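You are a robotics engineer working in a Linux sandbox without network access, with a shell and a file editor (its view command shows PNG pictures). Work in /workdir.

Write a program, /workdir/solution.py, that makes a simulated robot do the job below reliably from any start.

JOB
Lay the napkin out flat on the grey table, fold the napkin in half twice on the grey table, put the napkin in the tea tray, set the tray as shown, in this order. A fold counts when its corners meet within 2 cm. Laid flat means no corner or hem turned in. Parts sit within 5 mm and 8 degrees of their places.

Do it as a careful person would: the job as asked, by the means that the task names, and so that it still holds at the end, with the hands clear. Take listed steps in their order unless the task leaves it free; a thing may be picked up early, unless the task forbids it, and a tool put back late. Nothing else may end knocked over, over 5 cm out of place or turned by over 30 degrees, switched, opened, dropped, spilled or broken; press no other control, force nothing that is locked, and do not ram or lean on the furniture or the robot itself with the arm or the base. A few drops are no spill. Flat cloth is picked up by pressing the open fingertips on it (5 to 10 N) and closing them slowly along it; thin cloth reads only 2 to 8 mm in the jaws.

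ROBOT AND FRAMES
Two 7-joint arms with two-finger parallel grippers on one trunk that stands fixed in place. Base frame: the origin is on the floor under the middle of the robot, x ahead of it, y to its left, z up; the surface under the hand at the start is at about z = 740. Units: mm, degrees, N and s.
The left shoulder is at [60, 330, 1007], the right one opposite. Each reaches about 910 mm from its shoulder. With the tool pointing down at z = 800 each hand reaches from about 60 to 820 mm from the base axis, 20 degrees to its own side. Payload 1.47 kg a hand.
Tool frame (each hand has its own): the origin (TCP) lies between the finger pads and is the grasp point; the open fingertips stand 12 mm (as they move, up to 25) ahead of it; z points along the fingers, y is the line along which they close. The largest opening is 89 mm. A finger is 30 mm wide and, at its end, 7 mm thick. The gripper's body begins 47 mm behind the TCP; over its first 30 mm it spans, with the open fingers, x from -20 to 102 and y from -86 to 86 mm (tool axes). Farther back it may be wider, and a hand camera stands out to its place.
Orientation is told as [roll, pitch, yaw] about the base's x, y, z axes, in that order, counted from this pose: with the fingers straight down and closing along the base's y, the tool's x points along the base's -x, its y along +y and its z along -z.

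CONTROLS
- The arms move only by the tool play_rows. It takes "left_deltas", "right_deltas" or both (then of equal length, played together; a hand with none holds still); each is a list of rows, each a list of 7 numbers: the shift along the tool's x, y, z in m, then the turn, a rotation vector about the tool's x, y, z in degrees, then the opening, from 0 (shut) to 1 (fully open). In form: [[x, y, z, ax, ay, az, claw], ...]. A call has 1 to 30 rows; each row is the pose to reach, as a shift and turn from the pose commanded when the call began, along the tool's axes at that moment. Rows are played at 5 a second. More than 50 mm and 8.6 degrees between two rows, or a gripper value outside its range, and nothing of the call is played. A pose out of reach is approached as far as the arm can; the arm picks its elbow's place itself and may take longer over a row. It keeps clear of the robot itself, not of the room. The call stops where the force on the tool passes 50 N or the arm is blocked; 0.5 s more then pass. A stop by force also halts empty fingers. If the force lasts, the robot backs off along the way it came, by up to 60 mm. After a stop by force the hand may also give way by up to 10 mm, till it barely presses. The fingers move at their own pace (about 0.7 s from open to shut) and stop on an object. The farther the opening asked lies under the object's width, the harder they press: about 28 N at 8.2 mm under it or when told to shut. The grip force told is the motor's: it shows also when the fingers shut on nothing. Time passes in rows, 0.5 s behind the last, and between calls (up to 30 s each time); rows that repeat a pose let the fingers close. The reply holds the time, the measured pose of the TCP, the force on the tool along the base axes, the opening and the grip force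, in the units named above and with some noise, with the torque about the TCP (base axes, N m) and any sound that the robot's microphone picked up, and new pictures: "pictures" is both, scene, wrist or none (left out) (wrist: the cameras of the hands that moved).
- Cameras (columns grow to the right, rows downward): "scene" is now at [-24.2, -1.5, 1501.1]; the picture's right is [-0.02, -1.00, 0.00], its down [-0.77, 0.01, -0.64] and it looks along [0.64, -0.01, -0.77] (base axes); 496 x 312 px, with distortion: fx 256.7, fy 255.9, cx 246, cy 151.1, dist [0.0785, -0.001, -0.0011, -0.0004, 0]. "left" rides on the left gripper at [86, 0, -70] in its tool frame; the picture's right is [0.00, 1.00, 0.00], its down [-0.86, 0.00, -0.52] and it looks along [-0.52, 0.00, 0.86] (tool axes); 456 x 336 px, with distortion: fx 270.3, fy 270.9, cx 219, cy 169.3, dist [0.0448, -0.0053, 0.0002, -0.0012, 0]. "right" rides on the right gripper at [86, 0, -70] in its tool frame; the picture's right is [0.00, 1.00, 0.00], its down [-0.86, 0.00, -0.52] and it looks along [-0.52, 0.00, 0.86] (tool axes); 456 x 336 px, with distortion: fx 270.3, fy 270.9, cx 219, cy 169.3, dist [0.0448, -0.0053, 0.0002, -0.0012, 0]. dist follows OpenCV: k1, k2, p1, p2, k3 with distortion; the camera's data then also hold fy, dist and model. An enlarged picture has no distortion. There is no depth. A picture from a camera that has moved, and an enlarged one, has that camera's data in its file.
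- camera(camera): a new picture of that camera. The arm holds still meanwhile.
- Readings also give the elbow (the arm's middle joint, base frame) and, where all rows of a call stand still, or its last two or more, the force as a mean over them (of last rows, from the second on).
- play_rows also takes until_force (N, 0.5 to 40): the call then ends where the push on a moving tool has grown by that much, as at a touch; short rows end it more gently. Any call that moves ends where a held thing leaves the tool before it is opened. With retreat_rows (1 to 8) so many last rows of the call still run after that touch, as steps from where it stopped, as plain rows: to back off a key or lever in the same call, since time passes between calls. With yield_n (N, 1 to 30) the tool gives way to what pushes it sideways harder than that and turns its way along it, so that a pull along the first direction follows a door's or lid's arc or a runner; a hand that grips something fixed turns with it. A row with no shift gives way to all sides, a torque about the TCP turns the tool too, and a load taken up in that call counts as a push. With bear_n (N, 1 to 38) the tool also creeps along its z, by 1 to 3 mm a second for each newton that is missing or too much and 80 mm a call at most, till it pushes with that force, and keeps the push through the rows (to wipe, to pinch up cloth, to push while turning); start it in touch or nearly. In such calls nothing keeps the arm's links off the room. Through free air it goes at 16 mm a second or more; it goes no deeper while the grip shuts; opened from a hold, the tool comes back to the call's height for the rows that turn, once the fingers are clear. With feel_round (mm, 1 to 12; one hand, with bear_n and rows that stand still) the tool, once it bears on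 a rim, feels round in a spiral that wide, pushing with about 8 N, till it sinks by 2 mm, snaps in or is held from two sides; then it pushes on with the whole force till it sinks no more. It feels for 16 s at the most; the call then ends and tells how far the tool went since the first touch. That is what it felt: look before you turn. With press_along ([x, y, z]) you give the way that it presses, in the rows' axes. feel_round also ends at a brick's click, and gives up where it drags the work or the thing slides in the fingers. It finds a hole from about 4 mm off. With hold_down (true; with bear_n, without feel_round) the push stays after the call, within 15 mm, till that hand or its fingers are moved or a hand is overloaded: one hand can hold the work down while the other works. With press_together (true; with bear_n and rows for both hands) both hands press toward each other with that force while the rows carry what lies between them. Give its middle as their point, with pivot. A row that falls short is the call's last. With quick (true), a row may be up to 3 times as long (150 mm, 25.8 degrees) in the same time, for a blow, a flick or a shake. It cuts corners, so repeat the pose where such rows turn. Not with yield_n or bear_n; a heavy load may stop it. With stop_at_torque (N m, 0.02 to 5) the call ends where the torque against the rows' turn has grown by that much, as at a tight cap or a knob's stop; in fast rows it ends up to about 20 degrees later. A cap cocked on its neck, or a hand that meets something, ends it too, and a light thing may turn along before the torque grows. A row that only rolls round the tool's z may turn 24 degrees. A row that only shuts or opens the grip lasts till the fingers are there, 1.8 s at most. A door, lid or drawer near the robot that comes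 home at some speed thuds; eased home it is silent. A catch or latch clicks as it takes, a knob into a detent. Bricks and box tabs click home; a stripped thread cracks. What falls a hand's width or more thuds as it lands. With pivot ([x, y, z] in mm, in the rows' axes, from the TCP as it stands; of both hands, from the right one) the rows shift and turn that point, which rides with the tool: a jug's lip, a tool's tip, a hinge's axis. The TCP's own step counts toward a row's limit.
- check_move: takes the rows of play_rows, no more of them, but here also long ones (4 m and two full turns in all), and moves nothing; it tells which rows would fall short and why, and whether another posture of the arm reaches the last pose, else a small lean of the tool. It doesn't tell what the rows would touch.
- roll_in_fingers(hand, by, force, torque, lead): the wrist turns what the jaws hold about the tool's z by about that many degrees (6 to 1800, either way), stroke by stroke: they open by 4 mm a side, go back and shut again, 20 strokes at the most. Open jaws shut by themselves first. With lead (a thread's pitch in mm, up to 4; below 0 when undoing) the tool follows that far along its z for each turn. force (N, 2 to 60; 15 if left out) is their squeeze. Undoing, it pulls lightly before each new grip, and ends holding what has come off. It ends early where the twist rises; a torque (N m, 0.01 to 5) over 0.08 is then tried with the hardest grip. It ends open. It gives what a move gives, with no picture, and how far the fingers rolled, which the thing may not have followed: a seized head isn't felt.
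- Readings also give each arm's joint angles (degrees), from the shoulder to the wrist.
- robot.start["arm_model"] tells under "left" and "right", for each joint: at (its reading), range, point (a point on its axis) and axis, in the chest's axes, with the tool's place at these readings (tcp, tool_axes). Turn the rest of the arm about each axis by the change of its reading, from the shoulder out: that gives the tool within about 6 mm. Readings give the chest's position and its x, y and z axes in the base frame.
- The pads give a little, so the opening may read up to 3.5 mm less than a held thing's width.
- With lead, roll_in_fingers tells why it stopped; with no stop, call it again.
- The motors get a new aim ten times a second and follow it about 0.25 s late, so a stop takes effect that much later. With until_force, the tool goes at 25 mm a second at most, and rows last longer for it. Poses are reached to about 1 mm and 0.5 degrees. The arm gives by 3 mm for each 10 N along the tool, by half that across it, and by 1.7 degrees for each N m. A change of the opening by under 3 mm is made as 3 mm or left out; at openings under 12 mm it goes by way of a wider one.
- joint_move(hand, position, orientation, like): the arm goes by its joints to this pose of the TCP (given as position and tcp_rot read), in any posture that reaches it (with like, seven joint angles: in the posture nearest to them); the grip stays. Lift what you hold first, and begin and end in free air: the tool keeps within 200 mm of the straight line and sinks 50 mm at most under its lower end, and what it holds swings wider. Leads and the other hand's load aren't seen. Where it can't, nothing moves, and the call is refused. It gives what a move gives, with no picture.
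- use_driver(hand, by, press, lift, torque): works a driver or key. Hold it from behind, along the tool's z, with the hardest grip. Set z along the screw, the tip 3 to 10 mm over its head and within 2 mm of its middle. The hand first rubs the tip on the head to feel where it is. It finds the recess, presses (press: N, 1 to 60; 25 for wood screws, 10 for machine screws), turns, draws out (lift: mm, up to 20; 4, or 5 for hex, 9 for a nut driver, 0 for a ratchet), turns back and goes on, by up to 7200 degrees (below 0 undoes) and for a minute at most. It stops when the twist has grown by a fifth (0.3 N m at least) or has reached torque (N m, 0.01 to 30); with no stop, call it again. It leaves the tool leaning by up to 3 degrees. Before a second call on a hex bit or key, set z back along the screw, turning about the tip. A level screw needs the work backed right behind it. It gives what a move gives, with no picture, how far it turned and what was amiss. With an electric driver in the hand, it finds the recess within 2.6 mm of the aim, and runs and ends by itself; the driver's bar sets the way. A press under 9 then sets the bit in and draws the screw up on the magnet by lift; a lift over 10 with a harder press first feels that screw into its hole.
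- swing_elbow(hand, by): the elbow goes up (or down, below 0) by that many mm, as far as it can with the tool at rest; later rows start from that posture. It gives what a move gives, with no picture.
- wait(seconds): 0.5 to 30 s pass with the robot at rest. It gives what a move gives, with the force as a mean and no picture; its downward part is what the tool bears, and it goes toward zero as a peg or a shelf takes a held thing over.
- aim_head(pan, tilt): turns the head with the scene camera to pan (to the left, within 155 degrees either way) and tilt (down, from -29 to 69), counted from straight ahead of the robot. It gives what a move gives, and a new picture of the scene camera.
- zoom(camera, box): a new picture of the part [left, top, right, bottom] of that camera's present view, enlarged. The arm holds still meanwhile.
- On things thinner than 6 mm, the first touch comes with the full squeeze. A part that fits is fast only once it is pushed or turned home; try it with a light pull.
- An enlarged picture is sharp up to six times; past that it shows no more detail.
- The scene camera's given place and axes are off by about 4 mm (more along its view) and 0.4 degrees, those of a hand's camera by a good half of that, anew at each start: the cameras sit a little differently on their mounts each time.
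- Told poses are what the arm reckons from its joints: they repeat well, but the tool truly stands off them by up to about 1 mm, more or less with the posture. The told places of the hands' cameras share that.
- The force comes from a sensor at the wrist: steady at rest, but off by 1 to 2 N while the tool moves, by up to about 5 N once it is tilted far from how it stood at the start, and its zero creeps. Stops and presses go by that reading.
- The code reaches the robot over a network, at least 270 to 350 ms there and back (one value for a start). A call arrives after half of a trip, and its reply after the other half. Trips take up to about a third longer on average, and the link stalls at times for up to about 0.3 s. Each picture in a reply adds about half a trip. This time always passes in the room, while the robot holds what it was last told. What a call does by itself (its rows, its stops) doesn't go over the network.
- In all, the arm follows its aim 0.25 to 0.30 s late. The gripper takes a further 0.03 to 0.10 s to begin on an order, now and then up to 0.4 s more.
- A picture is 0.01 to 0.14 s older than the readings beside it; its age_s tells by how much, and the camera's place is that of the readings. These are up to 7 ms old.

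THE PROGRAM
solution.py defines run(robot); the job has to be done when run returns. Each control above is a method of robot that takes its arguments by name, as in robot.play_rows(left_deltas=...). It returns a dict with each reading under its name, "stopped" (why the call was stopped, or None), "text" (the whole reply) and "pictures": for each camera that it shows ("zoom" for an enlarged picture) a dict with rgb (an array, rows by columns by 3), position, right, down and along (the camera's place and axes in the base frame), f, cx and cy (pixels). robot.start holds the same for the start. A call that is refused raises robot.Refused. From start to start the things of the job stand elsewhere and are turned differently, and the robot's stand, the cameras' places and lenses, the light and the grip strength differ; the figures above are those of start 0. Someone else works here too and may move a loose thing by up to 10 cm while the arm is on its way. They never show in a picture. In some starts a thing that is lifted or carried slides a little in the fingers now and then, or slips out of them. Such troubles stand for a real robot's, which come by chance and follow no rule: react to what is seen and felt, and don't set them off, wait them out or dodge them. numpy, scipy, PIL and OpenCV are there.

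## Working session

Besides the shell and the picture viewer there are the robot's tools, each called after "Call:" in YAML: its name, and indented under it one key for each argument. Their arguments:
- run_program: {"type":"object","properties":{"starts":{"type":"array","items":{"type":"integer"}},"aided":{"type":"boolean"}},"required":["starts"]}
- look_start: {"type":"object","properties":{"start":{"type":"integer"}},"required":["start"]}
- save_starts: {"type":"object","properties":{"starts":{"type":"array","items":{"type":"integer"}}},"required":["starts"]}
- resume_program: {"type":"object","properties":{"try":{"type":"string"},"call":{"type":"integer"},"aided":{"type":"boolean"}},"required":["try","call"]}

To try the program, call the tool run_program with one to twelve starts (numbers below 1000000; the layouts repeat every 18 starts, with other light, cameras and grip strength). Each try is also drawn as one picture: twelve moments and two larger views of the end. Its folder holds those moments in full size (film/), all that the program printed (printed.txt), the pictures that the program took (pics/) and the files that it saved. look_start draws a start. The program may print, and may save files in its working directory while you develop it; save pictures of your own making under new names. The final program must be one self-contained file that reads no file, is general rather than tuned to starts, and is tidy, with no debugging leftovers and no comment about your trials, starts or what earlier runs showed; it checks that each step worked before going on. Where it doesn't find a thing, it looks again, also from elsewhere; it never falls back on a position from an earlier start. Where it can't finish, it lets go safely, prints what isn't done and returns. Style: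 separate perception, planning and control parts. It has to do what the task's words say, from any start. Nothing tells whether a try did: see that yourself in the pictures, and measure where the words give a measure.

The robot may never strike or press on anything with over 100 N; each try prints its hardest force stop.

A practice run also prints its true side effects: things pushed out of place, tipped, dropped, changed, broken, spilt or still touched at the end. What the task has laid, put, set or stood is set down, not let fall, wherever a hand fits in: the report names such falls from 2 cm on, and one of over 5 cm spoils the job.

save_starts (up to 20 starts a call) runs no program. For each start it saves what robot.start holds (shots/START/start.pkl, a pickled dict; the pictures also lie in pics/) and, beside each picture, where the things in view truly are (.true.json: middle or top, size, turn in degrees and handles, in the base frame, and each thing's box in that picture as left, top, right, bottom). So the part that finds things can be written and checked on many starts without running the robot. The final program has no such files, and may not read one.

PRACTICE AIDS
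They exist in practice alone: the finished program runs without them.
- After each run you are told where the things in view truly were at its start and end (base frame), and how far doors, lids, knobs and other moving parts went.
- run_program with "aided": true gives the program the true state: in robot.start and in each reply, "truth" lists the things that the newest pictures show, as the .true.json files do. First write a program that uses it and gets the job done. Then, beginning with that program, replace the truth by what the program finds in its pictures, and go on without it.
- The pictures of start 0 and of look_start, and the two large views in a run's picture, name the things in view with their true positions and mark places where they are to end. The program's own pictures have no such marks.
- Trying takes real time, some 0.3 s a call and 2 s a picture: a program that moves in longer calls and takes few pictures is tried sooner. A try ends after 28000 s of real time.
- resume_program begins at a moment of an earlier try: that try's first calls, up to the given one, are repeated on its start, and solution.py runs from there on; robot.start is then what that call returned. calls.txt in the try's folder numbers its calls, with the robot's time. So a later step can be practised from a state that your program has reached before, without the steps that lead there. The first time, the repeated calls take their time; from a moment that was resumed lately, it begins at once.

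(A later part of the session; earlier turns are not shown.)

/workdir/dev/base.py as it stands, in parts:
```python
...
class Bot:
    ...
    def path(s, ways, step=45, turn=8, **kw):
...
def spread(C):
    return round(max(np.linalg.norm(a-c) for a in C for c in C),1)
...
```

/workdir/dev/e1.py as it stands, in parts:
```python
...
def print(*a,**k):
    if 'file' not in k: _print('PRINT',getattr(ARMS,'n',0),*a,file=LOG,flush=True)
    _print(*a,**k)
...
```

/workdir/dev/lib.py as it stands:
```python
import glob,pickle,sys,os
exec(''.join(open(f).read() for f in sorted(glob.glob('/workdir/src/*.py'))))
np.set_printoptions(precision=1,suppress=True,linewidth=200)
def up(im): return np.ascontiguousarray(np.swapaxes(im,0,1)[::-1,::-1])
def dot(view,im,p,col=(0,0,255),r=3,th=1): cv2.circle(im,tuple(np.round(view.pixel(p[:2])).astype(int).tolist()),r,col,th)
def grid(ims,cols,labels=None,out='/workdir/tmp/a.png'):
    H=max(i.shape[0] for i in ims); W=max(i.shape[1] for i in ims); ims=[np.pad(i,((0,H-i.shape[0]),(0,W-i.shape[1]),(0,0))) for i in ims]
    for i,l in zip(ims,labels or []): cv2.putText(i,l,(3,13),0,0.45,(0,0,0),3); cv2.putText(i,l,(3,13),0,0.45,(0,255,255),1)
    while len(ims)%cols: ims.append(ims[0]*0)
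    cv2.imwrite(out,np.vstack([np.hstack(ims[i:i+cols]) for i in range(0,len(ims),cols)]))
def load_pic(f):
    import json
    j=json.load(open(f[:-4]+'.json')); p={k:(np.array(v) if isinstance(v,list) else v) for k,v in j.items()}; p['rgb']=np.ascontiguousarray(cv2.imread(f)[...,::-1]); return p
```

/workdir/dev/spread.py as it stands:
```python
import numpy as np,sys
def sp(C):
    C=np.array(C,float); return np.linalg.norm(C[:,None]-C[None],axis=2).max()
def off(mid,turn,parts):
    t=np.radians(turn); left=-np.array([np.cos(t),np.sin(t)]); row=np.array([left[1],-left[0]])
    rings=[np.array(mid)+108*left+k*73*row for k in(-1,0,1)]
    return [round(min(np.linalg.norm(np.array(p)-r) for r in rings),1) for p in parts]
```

Call:
run_program:
  starts: [443,444,445,446,447,448,449,450,451,452,453,454]

```text
start 443: the program ran to its end; ended at 602 s after 272 calls; force stops 0; side effects: none; picture: runs/108_start443/film.png
truly, at the start (base frame, mm): napkin middle [587.0, 320.0, 757.0], its own corners [[526.0, 352.0, 740.0], [611.0, 405.0, 748.0], [722.0, 299.0, 741.0], [541.0, 239.0, 743.0]], 35% lying open; grey table top [700.0, -135.0, 740.0], turned 90.0 degrees; tea tray top [645.0, -408.0, 745.0], turned -95.0 degrees; tea tray middle [649.0, -358.0, 749.0], turned -95.0 degrees; red saucer middle [524.0, -80.0, 747.0], turned 177.0 degrees; green tea beaker middle [442.0, -318.0, 774.0], turned -90.0 degrees; red saucer middle [442.0, -246.0, 756.0], turned -90.0 degrees; green tea beaker middle [442.0, -386.0, 774.0], turned -90.0 degrees; copper tea caddy middle [442.0, -454.0, 779.0], turned -90.0 degrees; cup board middle [442.0, -310.0, 744.0], turned -90.0 degrees
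truly, at the end (base frame, mm): napkin middle [643.0, -394.0, 747.0], its own corners [[706.0, -470.0, 747.0], [703.0, -468.0, 746.0], [712.0, -466.0, 749.0], [708.0, -472.0, 748.0]], 27% lying open; grey table top [700.0, -135.0, 740.0], turned 90.0 degrees; tea tray top [645.0, -408.0, 745.0], turned -95.0 degrees; tea tray middle [649.0, -358.0, 749.0], turned -95.0 degrees; red saucer middle [731.0, -256.0, 752.0], turned 144.0 degrees; green tea beaker middle [732.0, -256.0, 779.0], turned -36.0 degrees; red saucer middle [584.0, -243.0, 752.0], turned 172.0 degrees; green tea beaker middle [585.0, -243.0, 779.0], turned -37.0 degrees; copper tea caddy middle [659.0, -250.0, 775.0], turned -77.0 degrees; cup board middle [442.0, -310.0, 744.0], turned -90.0 degrees
Done: the napkin lies folded in the tray, and the tray is set.

start 444: the program ran to its end; ended at 586 s after 272 calls; force stops 0; side effects: none; picture: runs/108_start444/film.png
truly, at the start (base frame, mm): napkin middle [532.0, 286.0, 757.0], its own corners [[462.0, 284.0, 740.0], [543.0, 385.0, 763.0], [670.0, 322.0, 741.0], [496.0, 222.0, 741.0]], 34% lying open; grey table top [700.0, -135.0, 740.0], turned 90.0 degrees; tea tray top [653.0, -389.0, 745.0], turned -87.0 degrees; tea tray middle [651.0, -339.0, 749.0], turned -87.0 degrees; red saucer middle [459.0, -116.0, 752.0], turned 26.0 degrees; green tea beaker middle [442.0, -318.0, 774.0], turned -90.0 degrees; red saucer middle [442.0, -246.0, 756.0], turned -90.0 degrees; green tea beaker middle [461.0, -404.0, 774.0], turned 64.0 degrees; copper tea caddy middle [471.0, -537.0, 762.0], turned -178.0 degrees; cup board middle [442.0, -310.0, 744.0], turned -90.0 degrees
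truly, at the end (base frame, mm): napkin middle [649.0, -382.0, 747.0], its own corners [[721.0, -453.0, 746.0], [721.0, -442.0, 746.0], [722.0, -448.0, 749.0], [718.0, -453.0, 749.0]], 26% lying open; grey table top [700.0, -135.0, 740.0], turned 90.0 degrees; tea tray top [653.0, -389.0, 745.0], turned -87.0 degrees; tea tray middle [651.0, -339.0, 749.0], turned -87.0 degrees; red saucer middle [573.0, -235.0, 752.0], turned -42.0 degrees; green tea beaker middle [720.0, -229.0, 779.0], turned -59.0 degrees; red saucer middle [719.0, -228.0, 752.0], turned -180.0 degrees; green tea beaker middle [573.0, -235.0, 779.0], turned 68.0 degrees; copper tea caddy middle [646.0, -230.0, 775.0], turned -97.0 degrees; cup board middle [441.0, -310.0, 744.0], turned -90.0 degrees
Trying again: the beaker is not in the fingers.
Done: the napkin lies folded in the tray, and the tray is set.

start 445: the program ran to its end; ended at 659 s after 290 calls; force stops 0; side effects: none; picture: runs/108_start445/film.png
truly, at the start (base frame, mm): napkin middle [653.0, 408.0, 758.0], its own corners [[547.0, 418.0, 741.0], [652.0, 494.0, 745.0], [792.0, 414.0, 741.0], [610.0, 330.0, 741.0]], 35% lying open; grey table top [750.0, -35.0, 740.0], turned 90.0 degrees; tea tray top [678.0, -306.0, 745.0], turned -97.0 degrees; tea tray middle [684.0, -256.0, 749.0], turned -97.0 degrees; red saucer middle [492.0, -70.0, 756.0], turned -90.0 degrees; green tea beaker middle [492.0, -218.0, 774.0], turned -90.0 degrees; red saucer middle [492.0, -146.0, 756.0], turned -90.0 degrees; green tea beaker middle [499.0, -433.0, 765.0], turned -7.0 degrees; copper tea caddy middle [501.0, -327.0, 779.0], turned 18.0 degrees; cup board middle [492.0, -210.0, 744.0], turned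 -90.0 degrees
truly, at the end (base frame, mm): napkin middle [674.0, -292.0, 747.0], its own corners [[732.0, -373.0, 747.0], [736.0, -365.0, 746.0], [735.0, -370.0, 752.0], [733.0, -373.0, 753.0]], 26% lying open; grey table top [750.0, -35.0, 740.0], turned 90.0 degrees; tea tray top [678.0, -306.0, 745.0], turned -97.0 degrees; tea tray middle [684.0, -256.0, 749.0], turned -97.0 degrees; red saucer middle [623.0, -140.0, 752.0], turned 171.0 degrees; green tea beaker middle [767.0, -156.0, 779.0], turned -132.0 degrees; green tea beaker middle [623.0, -139.0, 779.0], turned 19.0 degrees; copper tea caddy middle [697.0, -149.0, 775.0], turned 10.0 degrees; cup board middle [492.0, -210.0, 744.0], turned -90.0 degrees
truly, parts that move: green mailer left front ear turns from 90 (shut) to 0 (open) degrees: -0 at the start, -0 to -0 on the way, -0 at the end; green mailer front wall turns from 90 (shut) to 0 (open) degrees: -0 at the start, -0 to -0 on the way, -0 at the end
Done: the napkin lies folded in the tray, and the tray is set.

start 446: the program ran to its end; ended at 548 s after 251 calls; force stops 0; side effects: none; picture: runs/108_start446/film.png
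truly, at the start (base frame, mm): napkin middle [465.0, 275.0, 757.0], its own corners [[435.0, 300.0, 741.0], [527.0, 342.0, 748.0], [579.0, 199.0, 741.0], [416.0, 203.0, 741.0]], 36% lying open; grey table top [650.0, -185.0, 740.0], turned 90.0 degrees; tea tray top [601.0, -446.0, 745.0], turned -92.0 degrees; tea tray middle [603.0, -396.0, 749.0], turned -92.0 degrees; red saucer middle [402.0, -94.0, 747.0], turned -62.0 degrees; green tea beaker middle [392.0, -368.0, 774.0], turned -90.0 degrees; red saucer middle [392.0, -296.0, 756.0], turned -90.0 degrees; green tea beaker middle [392.0, -436.0, 774.0], turned -90.0 degrees; copper tea caddy middle [393.0, -591.0, 770.0], turned 34.0 degrees; cup board middle [392.0, -360.0, 744.0], turned -90.0 degrees; tea tray leaflet middle [855.0, -71.0, 873.0], turned -93.0 degrees
truly, at the end (base frame, mm): napkin middle [602.0, -429.0, 747.0], its own corners [[672.0, -500.0, 747.0], [669.0, -495.0, 746.0], [677.0, -496.0, 748.0], [670.0, -501.0, 749.0]], 27% lying open; grey table top [650.0, -185.0, 740.0], turned 90.0 degrees; tea tray top [601.0, -446.0, 745.0], turned -92.0 degrees; tea tray middle [603.0, -396.0, 749.0], turned -92.0 degrees; red saucer middle [533.0, -287.0, 752.0], turned -100.0 degrees; green tea beaker middle [678.0, -292.0, 779.0], turned 24.0 degrees; red saucer middle [680.0, -292.0, 752.0], turned -177.0 degrees; green tea beaker middle [532.0, -288.0, 779.0], turned -75.0 degrees; copper tea caddy middle [605.0, -288.0, 775.0], turned 71.0 degrees; cup board middle [392.0, -360.0, 744.0], turned -90.0 degrees
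Done: the napkin lies folded in the tray, and the tray is set.

start 447: the program ran to its end; ended at 679 s after 308 calls; force stops 0; side effects: none; picture: runs/108_start447/film.png
truly, at the start (base frame, mm): napkin middle [566.0, 354.0, 758.0], its own corners [[534.0, 374.0, 741.0], [585.0, 439.0, 748.0], [691.0, 336.0, 741.0], [519.0, 277.0, 741.0]], 33% lying open; grey table top [650.0, -85.0, 740.0], turned 90.0 degrees; tea tray top [598.0, -349.0, 745.0], turned -88.0 degrees; tea tray middle [596.0, -299.0, 749.0], turned -88.0 degrees; red saucer middle [406.0, -66.0, 752.0], turned 90.0 degrees; green tea beaker middle [408.0, -279.0, 774.0], turned -156.0 degrees; red saucer middle [396.0, -193.0, 756.0], turned -91.0 degrees; green tea beaker middle [416.0, -488.0, 765.0], turned 171.0 degrees; copper tea caddy middle [408.0, -416.0, 779.0], turned 85.0 degrees; cup board middle [395.0, -257.0, 744.0], turned -91.0 degrees; tea tray leaflet middle [853.0, -17.0, 873.0], turned -94.0 degrees
truly, at the end (base frame, mm): napkin middle [592.0, -333.0, 747.0], its own corners [[669.0, -398.0, 747.0], [666.0, -395.0, 746.0], [669.0, -394.0, 753.0], [665.0, -399.0, 747.0]], 26% lying open; grey table top [650.0, -85.0, 740.0], turned 90.0 degrees; tea tray top [598.0, -349.0, 745.0], turned -88.0 degrees; tea tray middle [596.0, -299.0, 749.0], turned -88.0 degrees; red saucer middle [517.0, -194.0, 752.0], turned 6.0 degrees; green tea beaker middle [665.0, -189.0, 779.0], turned -162.0 degrees; red saucer middle [666.0, -188.0, 752.0], turned 174.0 degrees; green tea beaker middle [517.0, -194.0, 779.0], turned -133.0 degrees; copper tea caddy middle [591.0, -191.0, 775.0], turned 101.0 degrees; cup board middle [395.0,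 -257.0, 744.0], turned -91.0 degrees
Trying again: what was held has slipped out.
Done: the napkin lies folded in the tray, and the tray is set.

start 448: the program ran to its end; ended at 670 s after 310 calls; force stops 0; side effects: none; picture: runs/108_start448/film.png
truly, at the start (base frame, mm): napkin middle [506.0, 260.0, 761.0], its own corners [[472.0, 281.0, 744.0], [554.0, 331.0, 760.0], [616.0, 215.0, 742.0], [450.0, 187.0, 741.0]], 30% lying open; grey table top [650.0, -185.0, 740.0], turned 90.0 degrees; tea tray top [605.0, -416.0, 745.0], turned -85.0 degrees; tea tray middle [601.0, -366.0, 749.0], turned -85.0 degrees; red saucer middle [462.0, -110.0, 747.0], turned 64.0 degrees; green tea beaker middle [392.0, -368.0, 774.0], turned -90.0 degrees; red saucer middle [392.0, -296.0, 756.0], turned -90.0 degrees; green tea beaker middle [392.0, -436.0, 774.0], turned -90.0 degrees; copper tea caddy middle [419.0, -591.0, 762.0], turned -7.0 degrees; cup board middle [392.0, -360.0, 744.0], turned -90.0 degrees; tea tray leaflet middle [848.0, -84.0, 873.0], turned -88.0 degrees
truly, at the end (base frame, mm): napkin middle [601.0, -398.0, 747.0], its own corners [[677.0, -463.0, 746.0], [676.0, -457.0, 746.0], [681.0, -457.0, 749.0], [677.0, -464.0, 747.0]], 27% lying open; grey table top [650.0, -185.0, 740.0], turned 90.0 degrees; tea tray top [605.0, -416.0, 745.0], turned -86.0 degrees; tea tray middle [601.0, -366.0, 749.0], turned -86.0 degrees; red saucer middle [666.0, -254.0, 752.0], turned 40.0 degrees; green tea beaker middle [664.0, -254.0, 779.0], turned -54.0 degrees; red saucer middle [519.0, -265.0, 752.0], turned -168.0 degrees; green tea beaker middle [519.0, -264.0, 779.0], turned -68.0 degrees; copper tea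 caddy middle [592.0, -258.0, 775.0], turned 103.0 degrees; cup board middle [392.0, -360.0, 744.0], turned -90.0 degrees
Trying again: the beaker is not in the fingers.
Done: the napkin lies folded in the tray, and the tray is set.

start 449: the program ran to its end; ended at 665 s after 298 calls; force stops 0; side effects: none; picture: runs/108_start449/film.png
truly, at the start (base frame, mm): napkin middle [499.0, 337.0, 754.0], its own corners [[441.0, 355.0, 741.0], [552.0, 410.0, 742.0], [627.0, 275.0, 741.0], [452.0, 267.0, 749.0]], 38% lying open; grey table top [600.0, -135.0, 740.0], turned 90.0 degrees; tea tray top [562.0, -386.0, 745.0], turned -89.0 degrees; tea tray middle [562.0, -336.0, 749.0], turned -89.0 degrees; red saucer middle [348.0, -123.0, 753.0], turned -103.0 degrees; green tea beaker middle [342.0, -318.0, 774.0], turned -90.0 degrees; red saucer middle [342.0, -246.0, 756.0], turned -90.0 degrees; green tea beaker middle [342.0, -386.0, 774.0], turned -90.0 degrees; copper tea caddy middle [367.0, -539.0, 762.0], turned 5.0 degrees; cup board middle [342.0, -310.0, 744.0], turned -90.0 degrees
truly, at the end (base frame, mm): napkin middle [556.0, -379.0, 747.0], its own corners [[630.0, -451.0, 747.0], [627.0, -443.0, 746.0], [629.0, -444.0, 748.0], [624.0, -451.0, 748.0]], 27% lying open; grey table top [600.0, -135.0, 740.0], turned 90.0 degrees; tea tray top [562.0, -386.0, 745.0], turned -89.0 degrees; tea tray middle [562.0, -336.0, 749.0], turned -89.0 degrees; red saucer middle [489.0, -229.0, 752.0], turned 171.0 degrees; green tea beaker middle [634.0, -228.0, 779.0], turned -30.0 degrees; red saucer middle [635.0, -229.0, 752.0], turned -171.0 degrees; green tea beaker middle [488.0, -229.0, 779.0], turned -56.0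 degrees; copper tea caddy middle [562.0, -229.0, 775.0], turned 8.0 degrees; cup board middle [339.0, -311.0, 744.0], turned -89.0 degrees
Trying again: what was held has slipped out.
Done: the napkin lies folded in the tray, and the tray is set.

start 450: the program ran to its end; ended at 601 s after 267 calls; force stops 0; side effects: none; picture: runs/108_start450/film.png
truly, at the start (base frame, mm): napkin middle [649.0, 396.0, 759.0], its own corners [[604.0, 395.0, 742.0], [635.0, 484.0, 752.0], [712.0, 349.0, 785.0], [630.0, 299.0, 741.0]], 28% lying open; grey table top [750.0, -35.0, 740.0], turned 90.0 degrees; tea tray top [669.0, -277.0, 745.0], turned -94.0 degrees; tea tray middle [672.0, -228.0, 749.0], turned -94.0 degrees; red saucer middle [492.0, -37.0, 756.0], turned -118.0 degrees; green tea beaker middle [492.0, -218.0, 774.0], turned -90.0 degrees; red saucer middle [492.0, -146.0, 756.0], turned -90.0 degrees; green tea beaker middle [492.0, -286.0, 774.0], turned -90.0 degrees; copper tea caddy middle [492.0, -354.0, 779.0], turned -90.0 degrees; cup board middle [492.0, -210.0, 744.0], turned -90.0 degrees
truly, at the end (base frame, mm): napkin middle [666.0, -266.0, 747.0], its own corners [[734.0, -341.0, 747.0], [733.0, -332.0, 746.0], [735.0, -335.0, 748.0], [734.0, -342.0, 748.0]], 27% lying open; grey table top [750.0, -35.0, 740.0], turned 90.0 degrees; tea tray top [669.0, -277.0, 745.0], turned -94.0 degrees; tea tray middle [672.0, -228.0, 749.0], turned -94.0 degrees; red saucer middle [604.0, -116.0, 752.0], turned 145.0 degrees; green tea beaker middle [750.0, -125.0, 779.0], turned -158.0 degrees; green tea beaker middle [603.0, -115.0, 779.0], turned -150.0 degrees; copper tea caddy middle [680.0, -119.0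, 775.0], turned -90.0 degrees; cup board middle [492.0, -210.0, 744.0], turned -90.0 degrees
truly, parts that move: green mailer left front ear turns from 90 (shut) to 0 (open) degrees: -0 at the start, -0 to -0 on the way, -0 at the end
Done: the napkin lies folded in the tray, and the tray is set.

start 451: the program ran to its end; ended at 643 s after 299 calls; force stops 0; side effects: none; picture: runs/108_start451/film.png
truly, at the start (base frame, mm): napkin middle [562.0, 254.0, 758.0], its own corners [[488.0, 256.0, 741.0], [553.0, 337.0, 747.0], [694.0, 296.0, 741.0], [535.0, 155.0, 741.0]], 33% lying open; grey table top [700.0, -185.0, 740.0], turned 90.0 degrees; tea tray top [642.0, -423.0, 745.0], turned -92.0 degrees; tea tray middle [644.0, -373.0, 749.0], turned -92.0 degrees; red saucer middle [444.0, -207.0, 756.0], turned -89.0 degrees; green tea beaker middle [446.0, -354.0, 774.0], turned -89.0 degrees; red saucer middle [445.0, -282.0, 756.0], turned -89.0 degrees; green tea beaker middle [447.0, -422.0, 774.0], turned -89.0 degrees; copper tea caddy middle [456.0, -545.0, 774.0], turned 178.0 degrees; cup board middle [446.0, -346.0, 744.0], turned -89.0 degrees
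truly, at the end (base frame, mm): napkin middle [639.0, -411.0, 747.0], its own corners [[705.0, -488.0, 746.0], [710.0, -475.0, 746.0], [709.0, -480.0, 748.0], [708.0, -488.0, 747.0]], 27% lying open; grey table top [700.0, -185.0, 740.0], turned 90.0 degrees; tea tray top [642.0, -423.0, 745.0], turned -92.0 degrees; tea tray middle [644.0, -373.0, 749.0], turned -92.0 degrees; red saucer middle [574.0, -263.0, 752.0], turned -178.0 degrees; green tea beaker middle [719.0, -269.0, 779.0], turned -27.0 degrees; red saucer middle [720.0, -269.0, 752.0], turned -178.0 degrees; green tea beaker middle [572.0, -263.0, 779.0], turned -67.0 degrees; copper tea caddy middle [648.0, -266.0, 775.0], turned -101.0 degrees; cup board middle [445.0, -346.0, 744.0], turned -89.0 degrees
Done: the napkin lies folded in the tray, and the tray is set.

start 452: the program ran to its end; ended at 527 s after 246 calls; force stops 0; side effects: none; picture: runs/108_start452/film.png
truly, at the start (base frame, mm): napkin middle [491.0, 306.0, 759.0], its own corners [[437.0, 329.0, 741.0], [508.0, 400.0, 746.0], [609.0, 294.0, 745.0], [447.0, 232.0, 743.0]], 34% lying open; grey table top [650.0, -185.0, 740.0], turned 90.0 degrees; tea tray top [599.0, -429.0, 745.0], turned -93.0 degrees; tea tray middle [602.0, -379.0, 749.0], turned -93.0 degrees; red saucer middle [407.0, -182.0, 755.0], turned -28.0 degrees; green tea beaker middle [392.0, -368.0, 774.0], turned -90.0 degrees; red saucer middle [392.0, -296.0, 756.0], turned -90.0 degrees; green tea beaker middle [401.0, -592.0, 765.0], turned -126.0 degrees; copper tea caddy middle [392.0, -504.0, 779.0], turned -90.0 degrees; cup board middle [392.0, -360.0, 744.0], turned -90.0 degrees; tea tray leaflet middle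 [844.0, -131.0, 873.0], turned -89.0 degrees
truly, at the end (base frame, mm): napkin middle [597.0, -414.0, 747.0], its own corners [[662.0, -491.0, 749.0], [659.0, -486.0, 746.0], [668.0, -484.0, 752.0], [662.0, -488.0, 752.0]], 27% lying open; grey table top [650.0, -185.0, 740.0], turned 90.0 degrees; tea tray top [599.0, -429.0, 745.0], turned -93.0 degrees; tea tray middle [602.0, -379.0, 749.0], turned -93.0 degrees; red saucer middle [680.0, -276.0, 752.0], turned -97.0 degrees; green tea beaker middle [680.0, -277.0, 779.0], turned -86.0 degrees; red saucer middle [534.0, -268.0, 752.0], turned -177.0 degrees; green tea beaker middle [534.0, -267.0, 779.0], turned -92.0 degrees; copper tea caddy middle [608.0, -273.0, 775.0], turned -65.0 degrees; cup board middle [389.0, -360.0, 744.0], turned -89.0 degrees
Done: the napkin lies folded in the tray, and the tray is set.

start 453: the program ran to its end; ended at 670 s after 299 calls; force stops 0; side effects: none; picture: runs/108_start453/film.png
truly, at the start (base frame, mm): napkin middle [423.0, 373.0, 759.0], its own corners [[384.0, 388.0, 741.0], [456.0, 447.0, 746.0], [547.0, 358.0, 755.0], [359.0, 281.0, 741.0]], 33% lying open; grey table top [600.0, -85.0, 740.0], turned 90.0 degrees; tea tray top [528.0, -315.0, 745.0], turned -90.0 degrees; tea tray middle [528.0, -265.0, 749.0], turned -90.0 degrees; red saucer middle [530.0, -32.0, 747.0], turned -64.0 degrees; green tea beaker middle [342.0, -268.0, 774.0], turned -90.0 degrees; red saucer middle [342.0, -196.0, 756.0], turned -90.0 degrees; green tea beaker middle [360.0, -370.0, 774.0], turned 72.0 degrees; copper tea caddy middle [386.0, -475.0, 770.0], turned 126.0 degrees; cup board middle [342.0, -260.0, 744.0], turned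 -90.0 degrees; tea tray leaflet middle [793.0, 39.0, 873.0], turned -94.0 degrees
truly, at the end (base frame, mm): napkin middle [526.0, -303.0, 747.0], its own corners [[597.0, -374.0, 747.0], [595.0, -368.0, 746.0], [600.0, -369.0, 748.0], [597.0, -374.0, 748.0]], 26% lying open; grey table top [600.0, -85.0, 740.0], turned 90.0 degrees; tea tray top [528.0, -315.0, 745.0], turned -90.0 degrees; tea tray middle [528.0, -265.0, 749.0], turned -90.0 degrees; red saucer middle [602.0, -157.0, 752.0], turned -166.0 degrees; green tea beaker middle [603.0, -156.0, 779.0], turned -51.0 degrees; red saucer middle [456.0, -158.0, 752.0], turned -175.0 degrees; green tea beaker middle [455.0, -158.0, 779.0], turned 70.0 degrees; copper tea caddy middle [528.0, -158.0, 775.0], turned 151.0 degrees; cup board middle [342.0, -260.0, 744.0], turned -90.0 degrees
Trying again: what was held has slipped out.
Done: the napkin lies folded in the tray, and the tray is set.

start 454: the program ran to its end; ended at 654 s after 303 calls; force stops 0; side effects: none; picture: runs/108_start454/film.png
truly, at the start (base frame, mm): napkin middle [588.0, 355.0, 759.0], its own corners [[508.0, 356.0, 741.0], [582.0, 435.0, 751.0], [721.0, 398.0, 741.0], [540.0, 274.0, 742.0]], 32% lying open; grey table top [700.0, -85.0, 740.0], turned 90.0 degrees; tea tray top [625.0, -358.0, 745.0], turned -88.0 degrees; tea tray middle [624.0, -308.0, 749.0], turned -88.0 degrees; red saucer middle [458.0, -86.0, 756.0], turned -73.0 degrees; green tea beaker middle [442.0, -268.0, 774.0], turned -90.0 degrees; red saucer middle [442.0, -196.0, 756.0], turned -90.0 degrees; green tea beaker middle [442.0, -336.0, 774.0], turned -90.0 degrees; copper tea caddy middle [442.0, -404.0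, 779.0], turned -90.0 degrees; cup board middle [442.0, -260.0, 744.0], turned -90.0 degrees
truly, at the end (base frame, mm): napkin middle [624.0, -345.0, 747.0], its own corners [[696.0, -415.0, 746.0], [697.0, -406.0, 746.0], [698.0, -410.0, 748.0], [696.0, -416.0, 747.0]], 27% lying open; grey table top [700.0, -85.0, 740.0], turned 90.0 degrees; tea tray top [625.0, -358.0, 745.0], turned -88.0 degrees; tea tray middle [624.0, -308.0, 749.0], turned -88.0 degrees; red saucer middle [547.0, -203.0, 752.0], turned -133.0 degrees; green tea beaker middle [691.0, -197.0, 779.0], turned -156.0 degrees; green tea beaker middle [546.0, -202.0, 779.0], turned -26.0 degrees; copper tea caddy middle [621.0, -199.0, 775.0], turned -77.0 degrees; cup board middle [439.0, -260.0, 744.0], turned -89.0 degrees
Trying again: the saucer is not in the fingers.
Done: the napkin lies folded in the tray, and the tray is set.
```

```bash
cd /workdir && python3 - <<'EOF'
exec(open('/workdir/dev/spread.py').read())
D={443:([[706,-470,747],[703,-468,746],[712,-466,749],[708,-472,748]],(649,-358),-95,[(731,-256),(732,-256),(584,-243),(585,-243),(659,-250)]),
444:([[721,-453,746],[721,-442,746],[722,-448,749],[718,-453,749]],(651,-339),-87,[(573,-235),(720,-229),(719,-228),(573,-235),(646,-230)]),
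445:([[732,-373,747],[736,-365,746],[735,-370,752],[733,-373,753]],(684,-256),-97,[(623,-140),(767,-156),(623,-139),(697,-149)]),
446:([[672,-500,747],[669,-495,746],[677,-496,748],[670,-501,749]],(603,-396),-92,[(533,-287),(678,-292),(680,-292),(532,-288),(605,-288)]),
447:([[669,-398,747],[666,-395,746],[669,-394,753],[665,-399,747]],(596,-299),-88,[(517,-194),(665,-189),(666,-188),(517,-194),(591,-191)]),
448:([[677,-463,746],[676,-457,746],[681,-457,749],[677,-464,747]],(601,-366),-86,[(666,-254),(664,-254),(519,-265),(519,-264),(592,-258)]),
449:([[630,-451,747],[627,-443,746],[629,-444,748],[624,-451,748]],(562,-336),-89,[(489,-229),(634,-228),(635,-229),(488,-229),(562,-229)]),
450:([[734,-341,747],[733,-332,746],[735,-335,748],[734,-342,748]],(672,-228),-94,[(604,-116),(750,-125),(603,-115),(680,-119)]),
451:([[705,-488,746],[710,-475,746],[709,-480,748],[708,-488,747]],(644,-373),-92,[(574,-263),(719,-269),(720,-269),(572,-263),(648,-266)]),
452:([[662,-491,749],[659,-486,746],[668,-484,752],[662,-488,752]],(602,-379),-93,[(680,-276),(680,-277),(534,-268),(534,-267),(608,-273)]),
453:([[597,-374,747],[595,-368,746],[600,-369,748],[597,-374,748]],(528,-265),-90,[(602,-157),(603,-156),(456,-158),(455,-158),(528,-158)]),
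454:([[696,-415,746],[697,-406,746],[698,-410,748],[696,-416,747]],(624,-308),-88,[(547,-203),(691,-197),(546,-202),(621,-199)])}
for k,(C,m,t,P) in D.items(): print(k,round(sp(C),1),[float(x) for x in off(m,t,P)])
EOF
python3 - <<'EOF'
exec(open('/workdir/dev/lib.py').read())
ims=[];L=[]
for d,far in (('105_start440',(829,-181)),('108_start445',(767,-156)),('108_start450',(750,-125)),('108_start454',(691,-197))):
    fs=sorted(glob.glob(f'runs/{d}/pics/*_right.png'))[-16:]
    P=[load_pic(f) for f in fs]
    k=min(range(len(P)),key=lambda i:np.linalg.norm(P[i]['position'][:2]-far)+0.5*abs(P[i]['position'][2]-950)-i)
    ims.append(cv2.imread(fs[k])); L.append(d+' '+os.path.basename(fs[k]))
    ims.append(cv2.imread(fs[-1])); L.append('last')
grid([cv2.resize(i,None,fx=.8,fy=.8,interpolation=cv2.INTER_AREA) for i in ims],4,L)
EOF
```

```text
443 9.7 [0.8, 1.2, 2.0, 1.3, 0.7]
444 11.8 [0.6, 2.4, 1.0, 0.6, 1.3]
445 11.0 [1.7, 3.1, 1.9, 0.3]
446 8.7 [1.7, 2.2, 1.4, 3.1, 1.8]
447 8.8 [2.3, 0.5, 1.0, 2.3, 1.2]
448 8.3 [0.9, 2.4, 2.3, 1.8, 1.5]
449 8.8 [1.9, 1.5, 2.9, 0.9, 2.1]
450 10.2 [2.8, 2.4, 3.7, 1.3]
451 13.9 [0.9, 2.2, 1.6, 2.9, 1.0]
452 11.0 [1.2, 2.1, 1.0, 0.8, 1.9]
453 6.6 [1.0, 2.2, 1.4, 1.0, 1.0]
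454 10.1 [0.5, 2.2, 1.4, 1.3]
```

View /workdir/tmp/a.png

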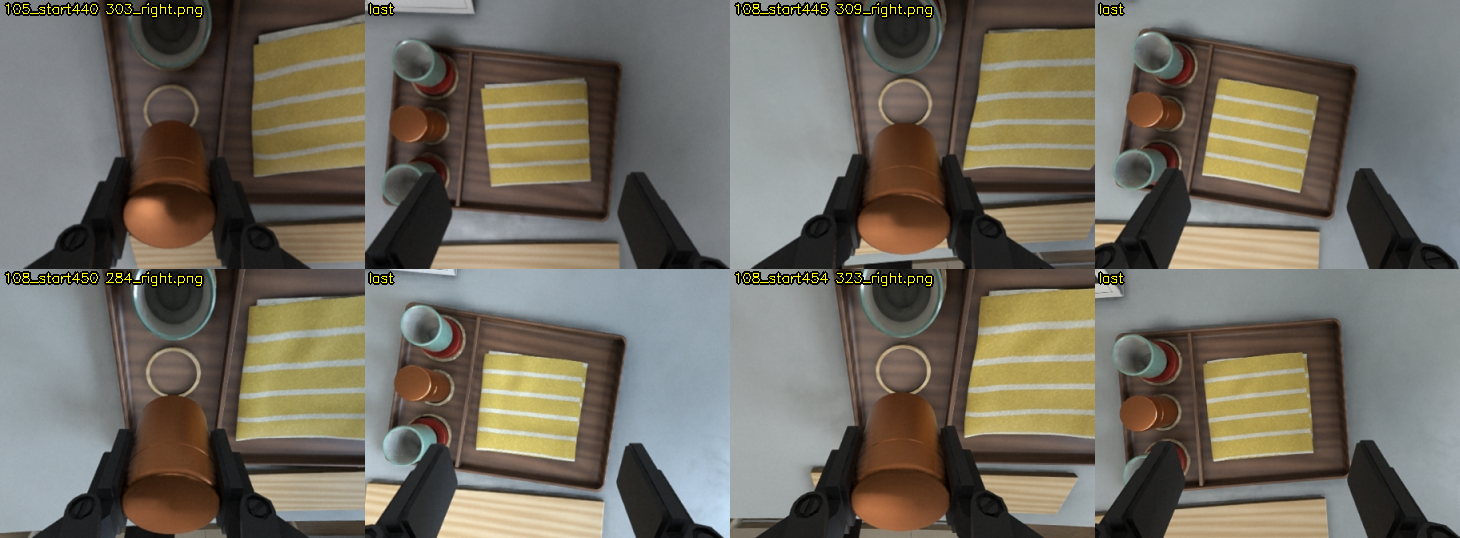

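```bash
cd /workdir && cmp solution.py runs/108_start454/solution.py && cmp solution.py runs/105_start429/solution.py && echo "identical to tested"; grep -n -E "\bopen\(|pickle|truth|import os|log\(|TODO|debug" solution.py; grep -n "print(" solution.py; python3 -m pyflakes solution.py 2>&1 | head; cat runs/105_*/printed.txt runs/108_*/printed.txt | sort | uniq -c
```

```text
identical to tested
197:    red, green, blue = np.moveaxis(np.log(np.asarray(rgb, np.float32) + 4), -1, 0)
1744:            print(f"Trying again: {failure}.")
1761:        print("Done: the napkin lies folded in the tray, and the tray is set.")
1763:        print(f"Not done: {undone}, because {failure}.")
python3.13: No module named pyflakes
     24 Done: the napkin lies folded in the tray, and the tray is set.
      3 Trying again: the beaker is not in the fingers.
      1 Trying again: the beaker is not where it was seen.
      1 Trying again: the saucer is not in the fingers.
      5 Trying again: what was held has slipped out.
```

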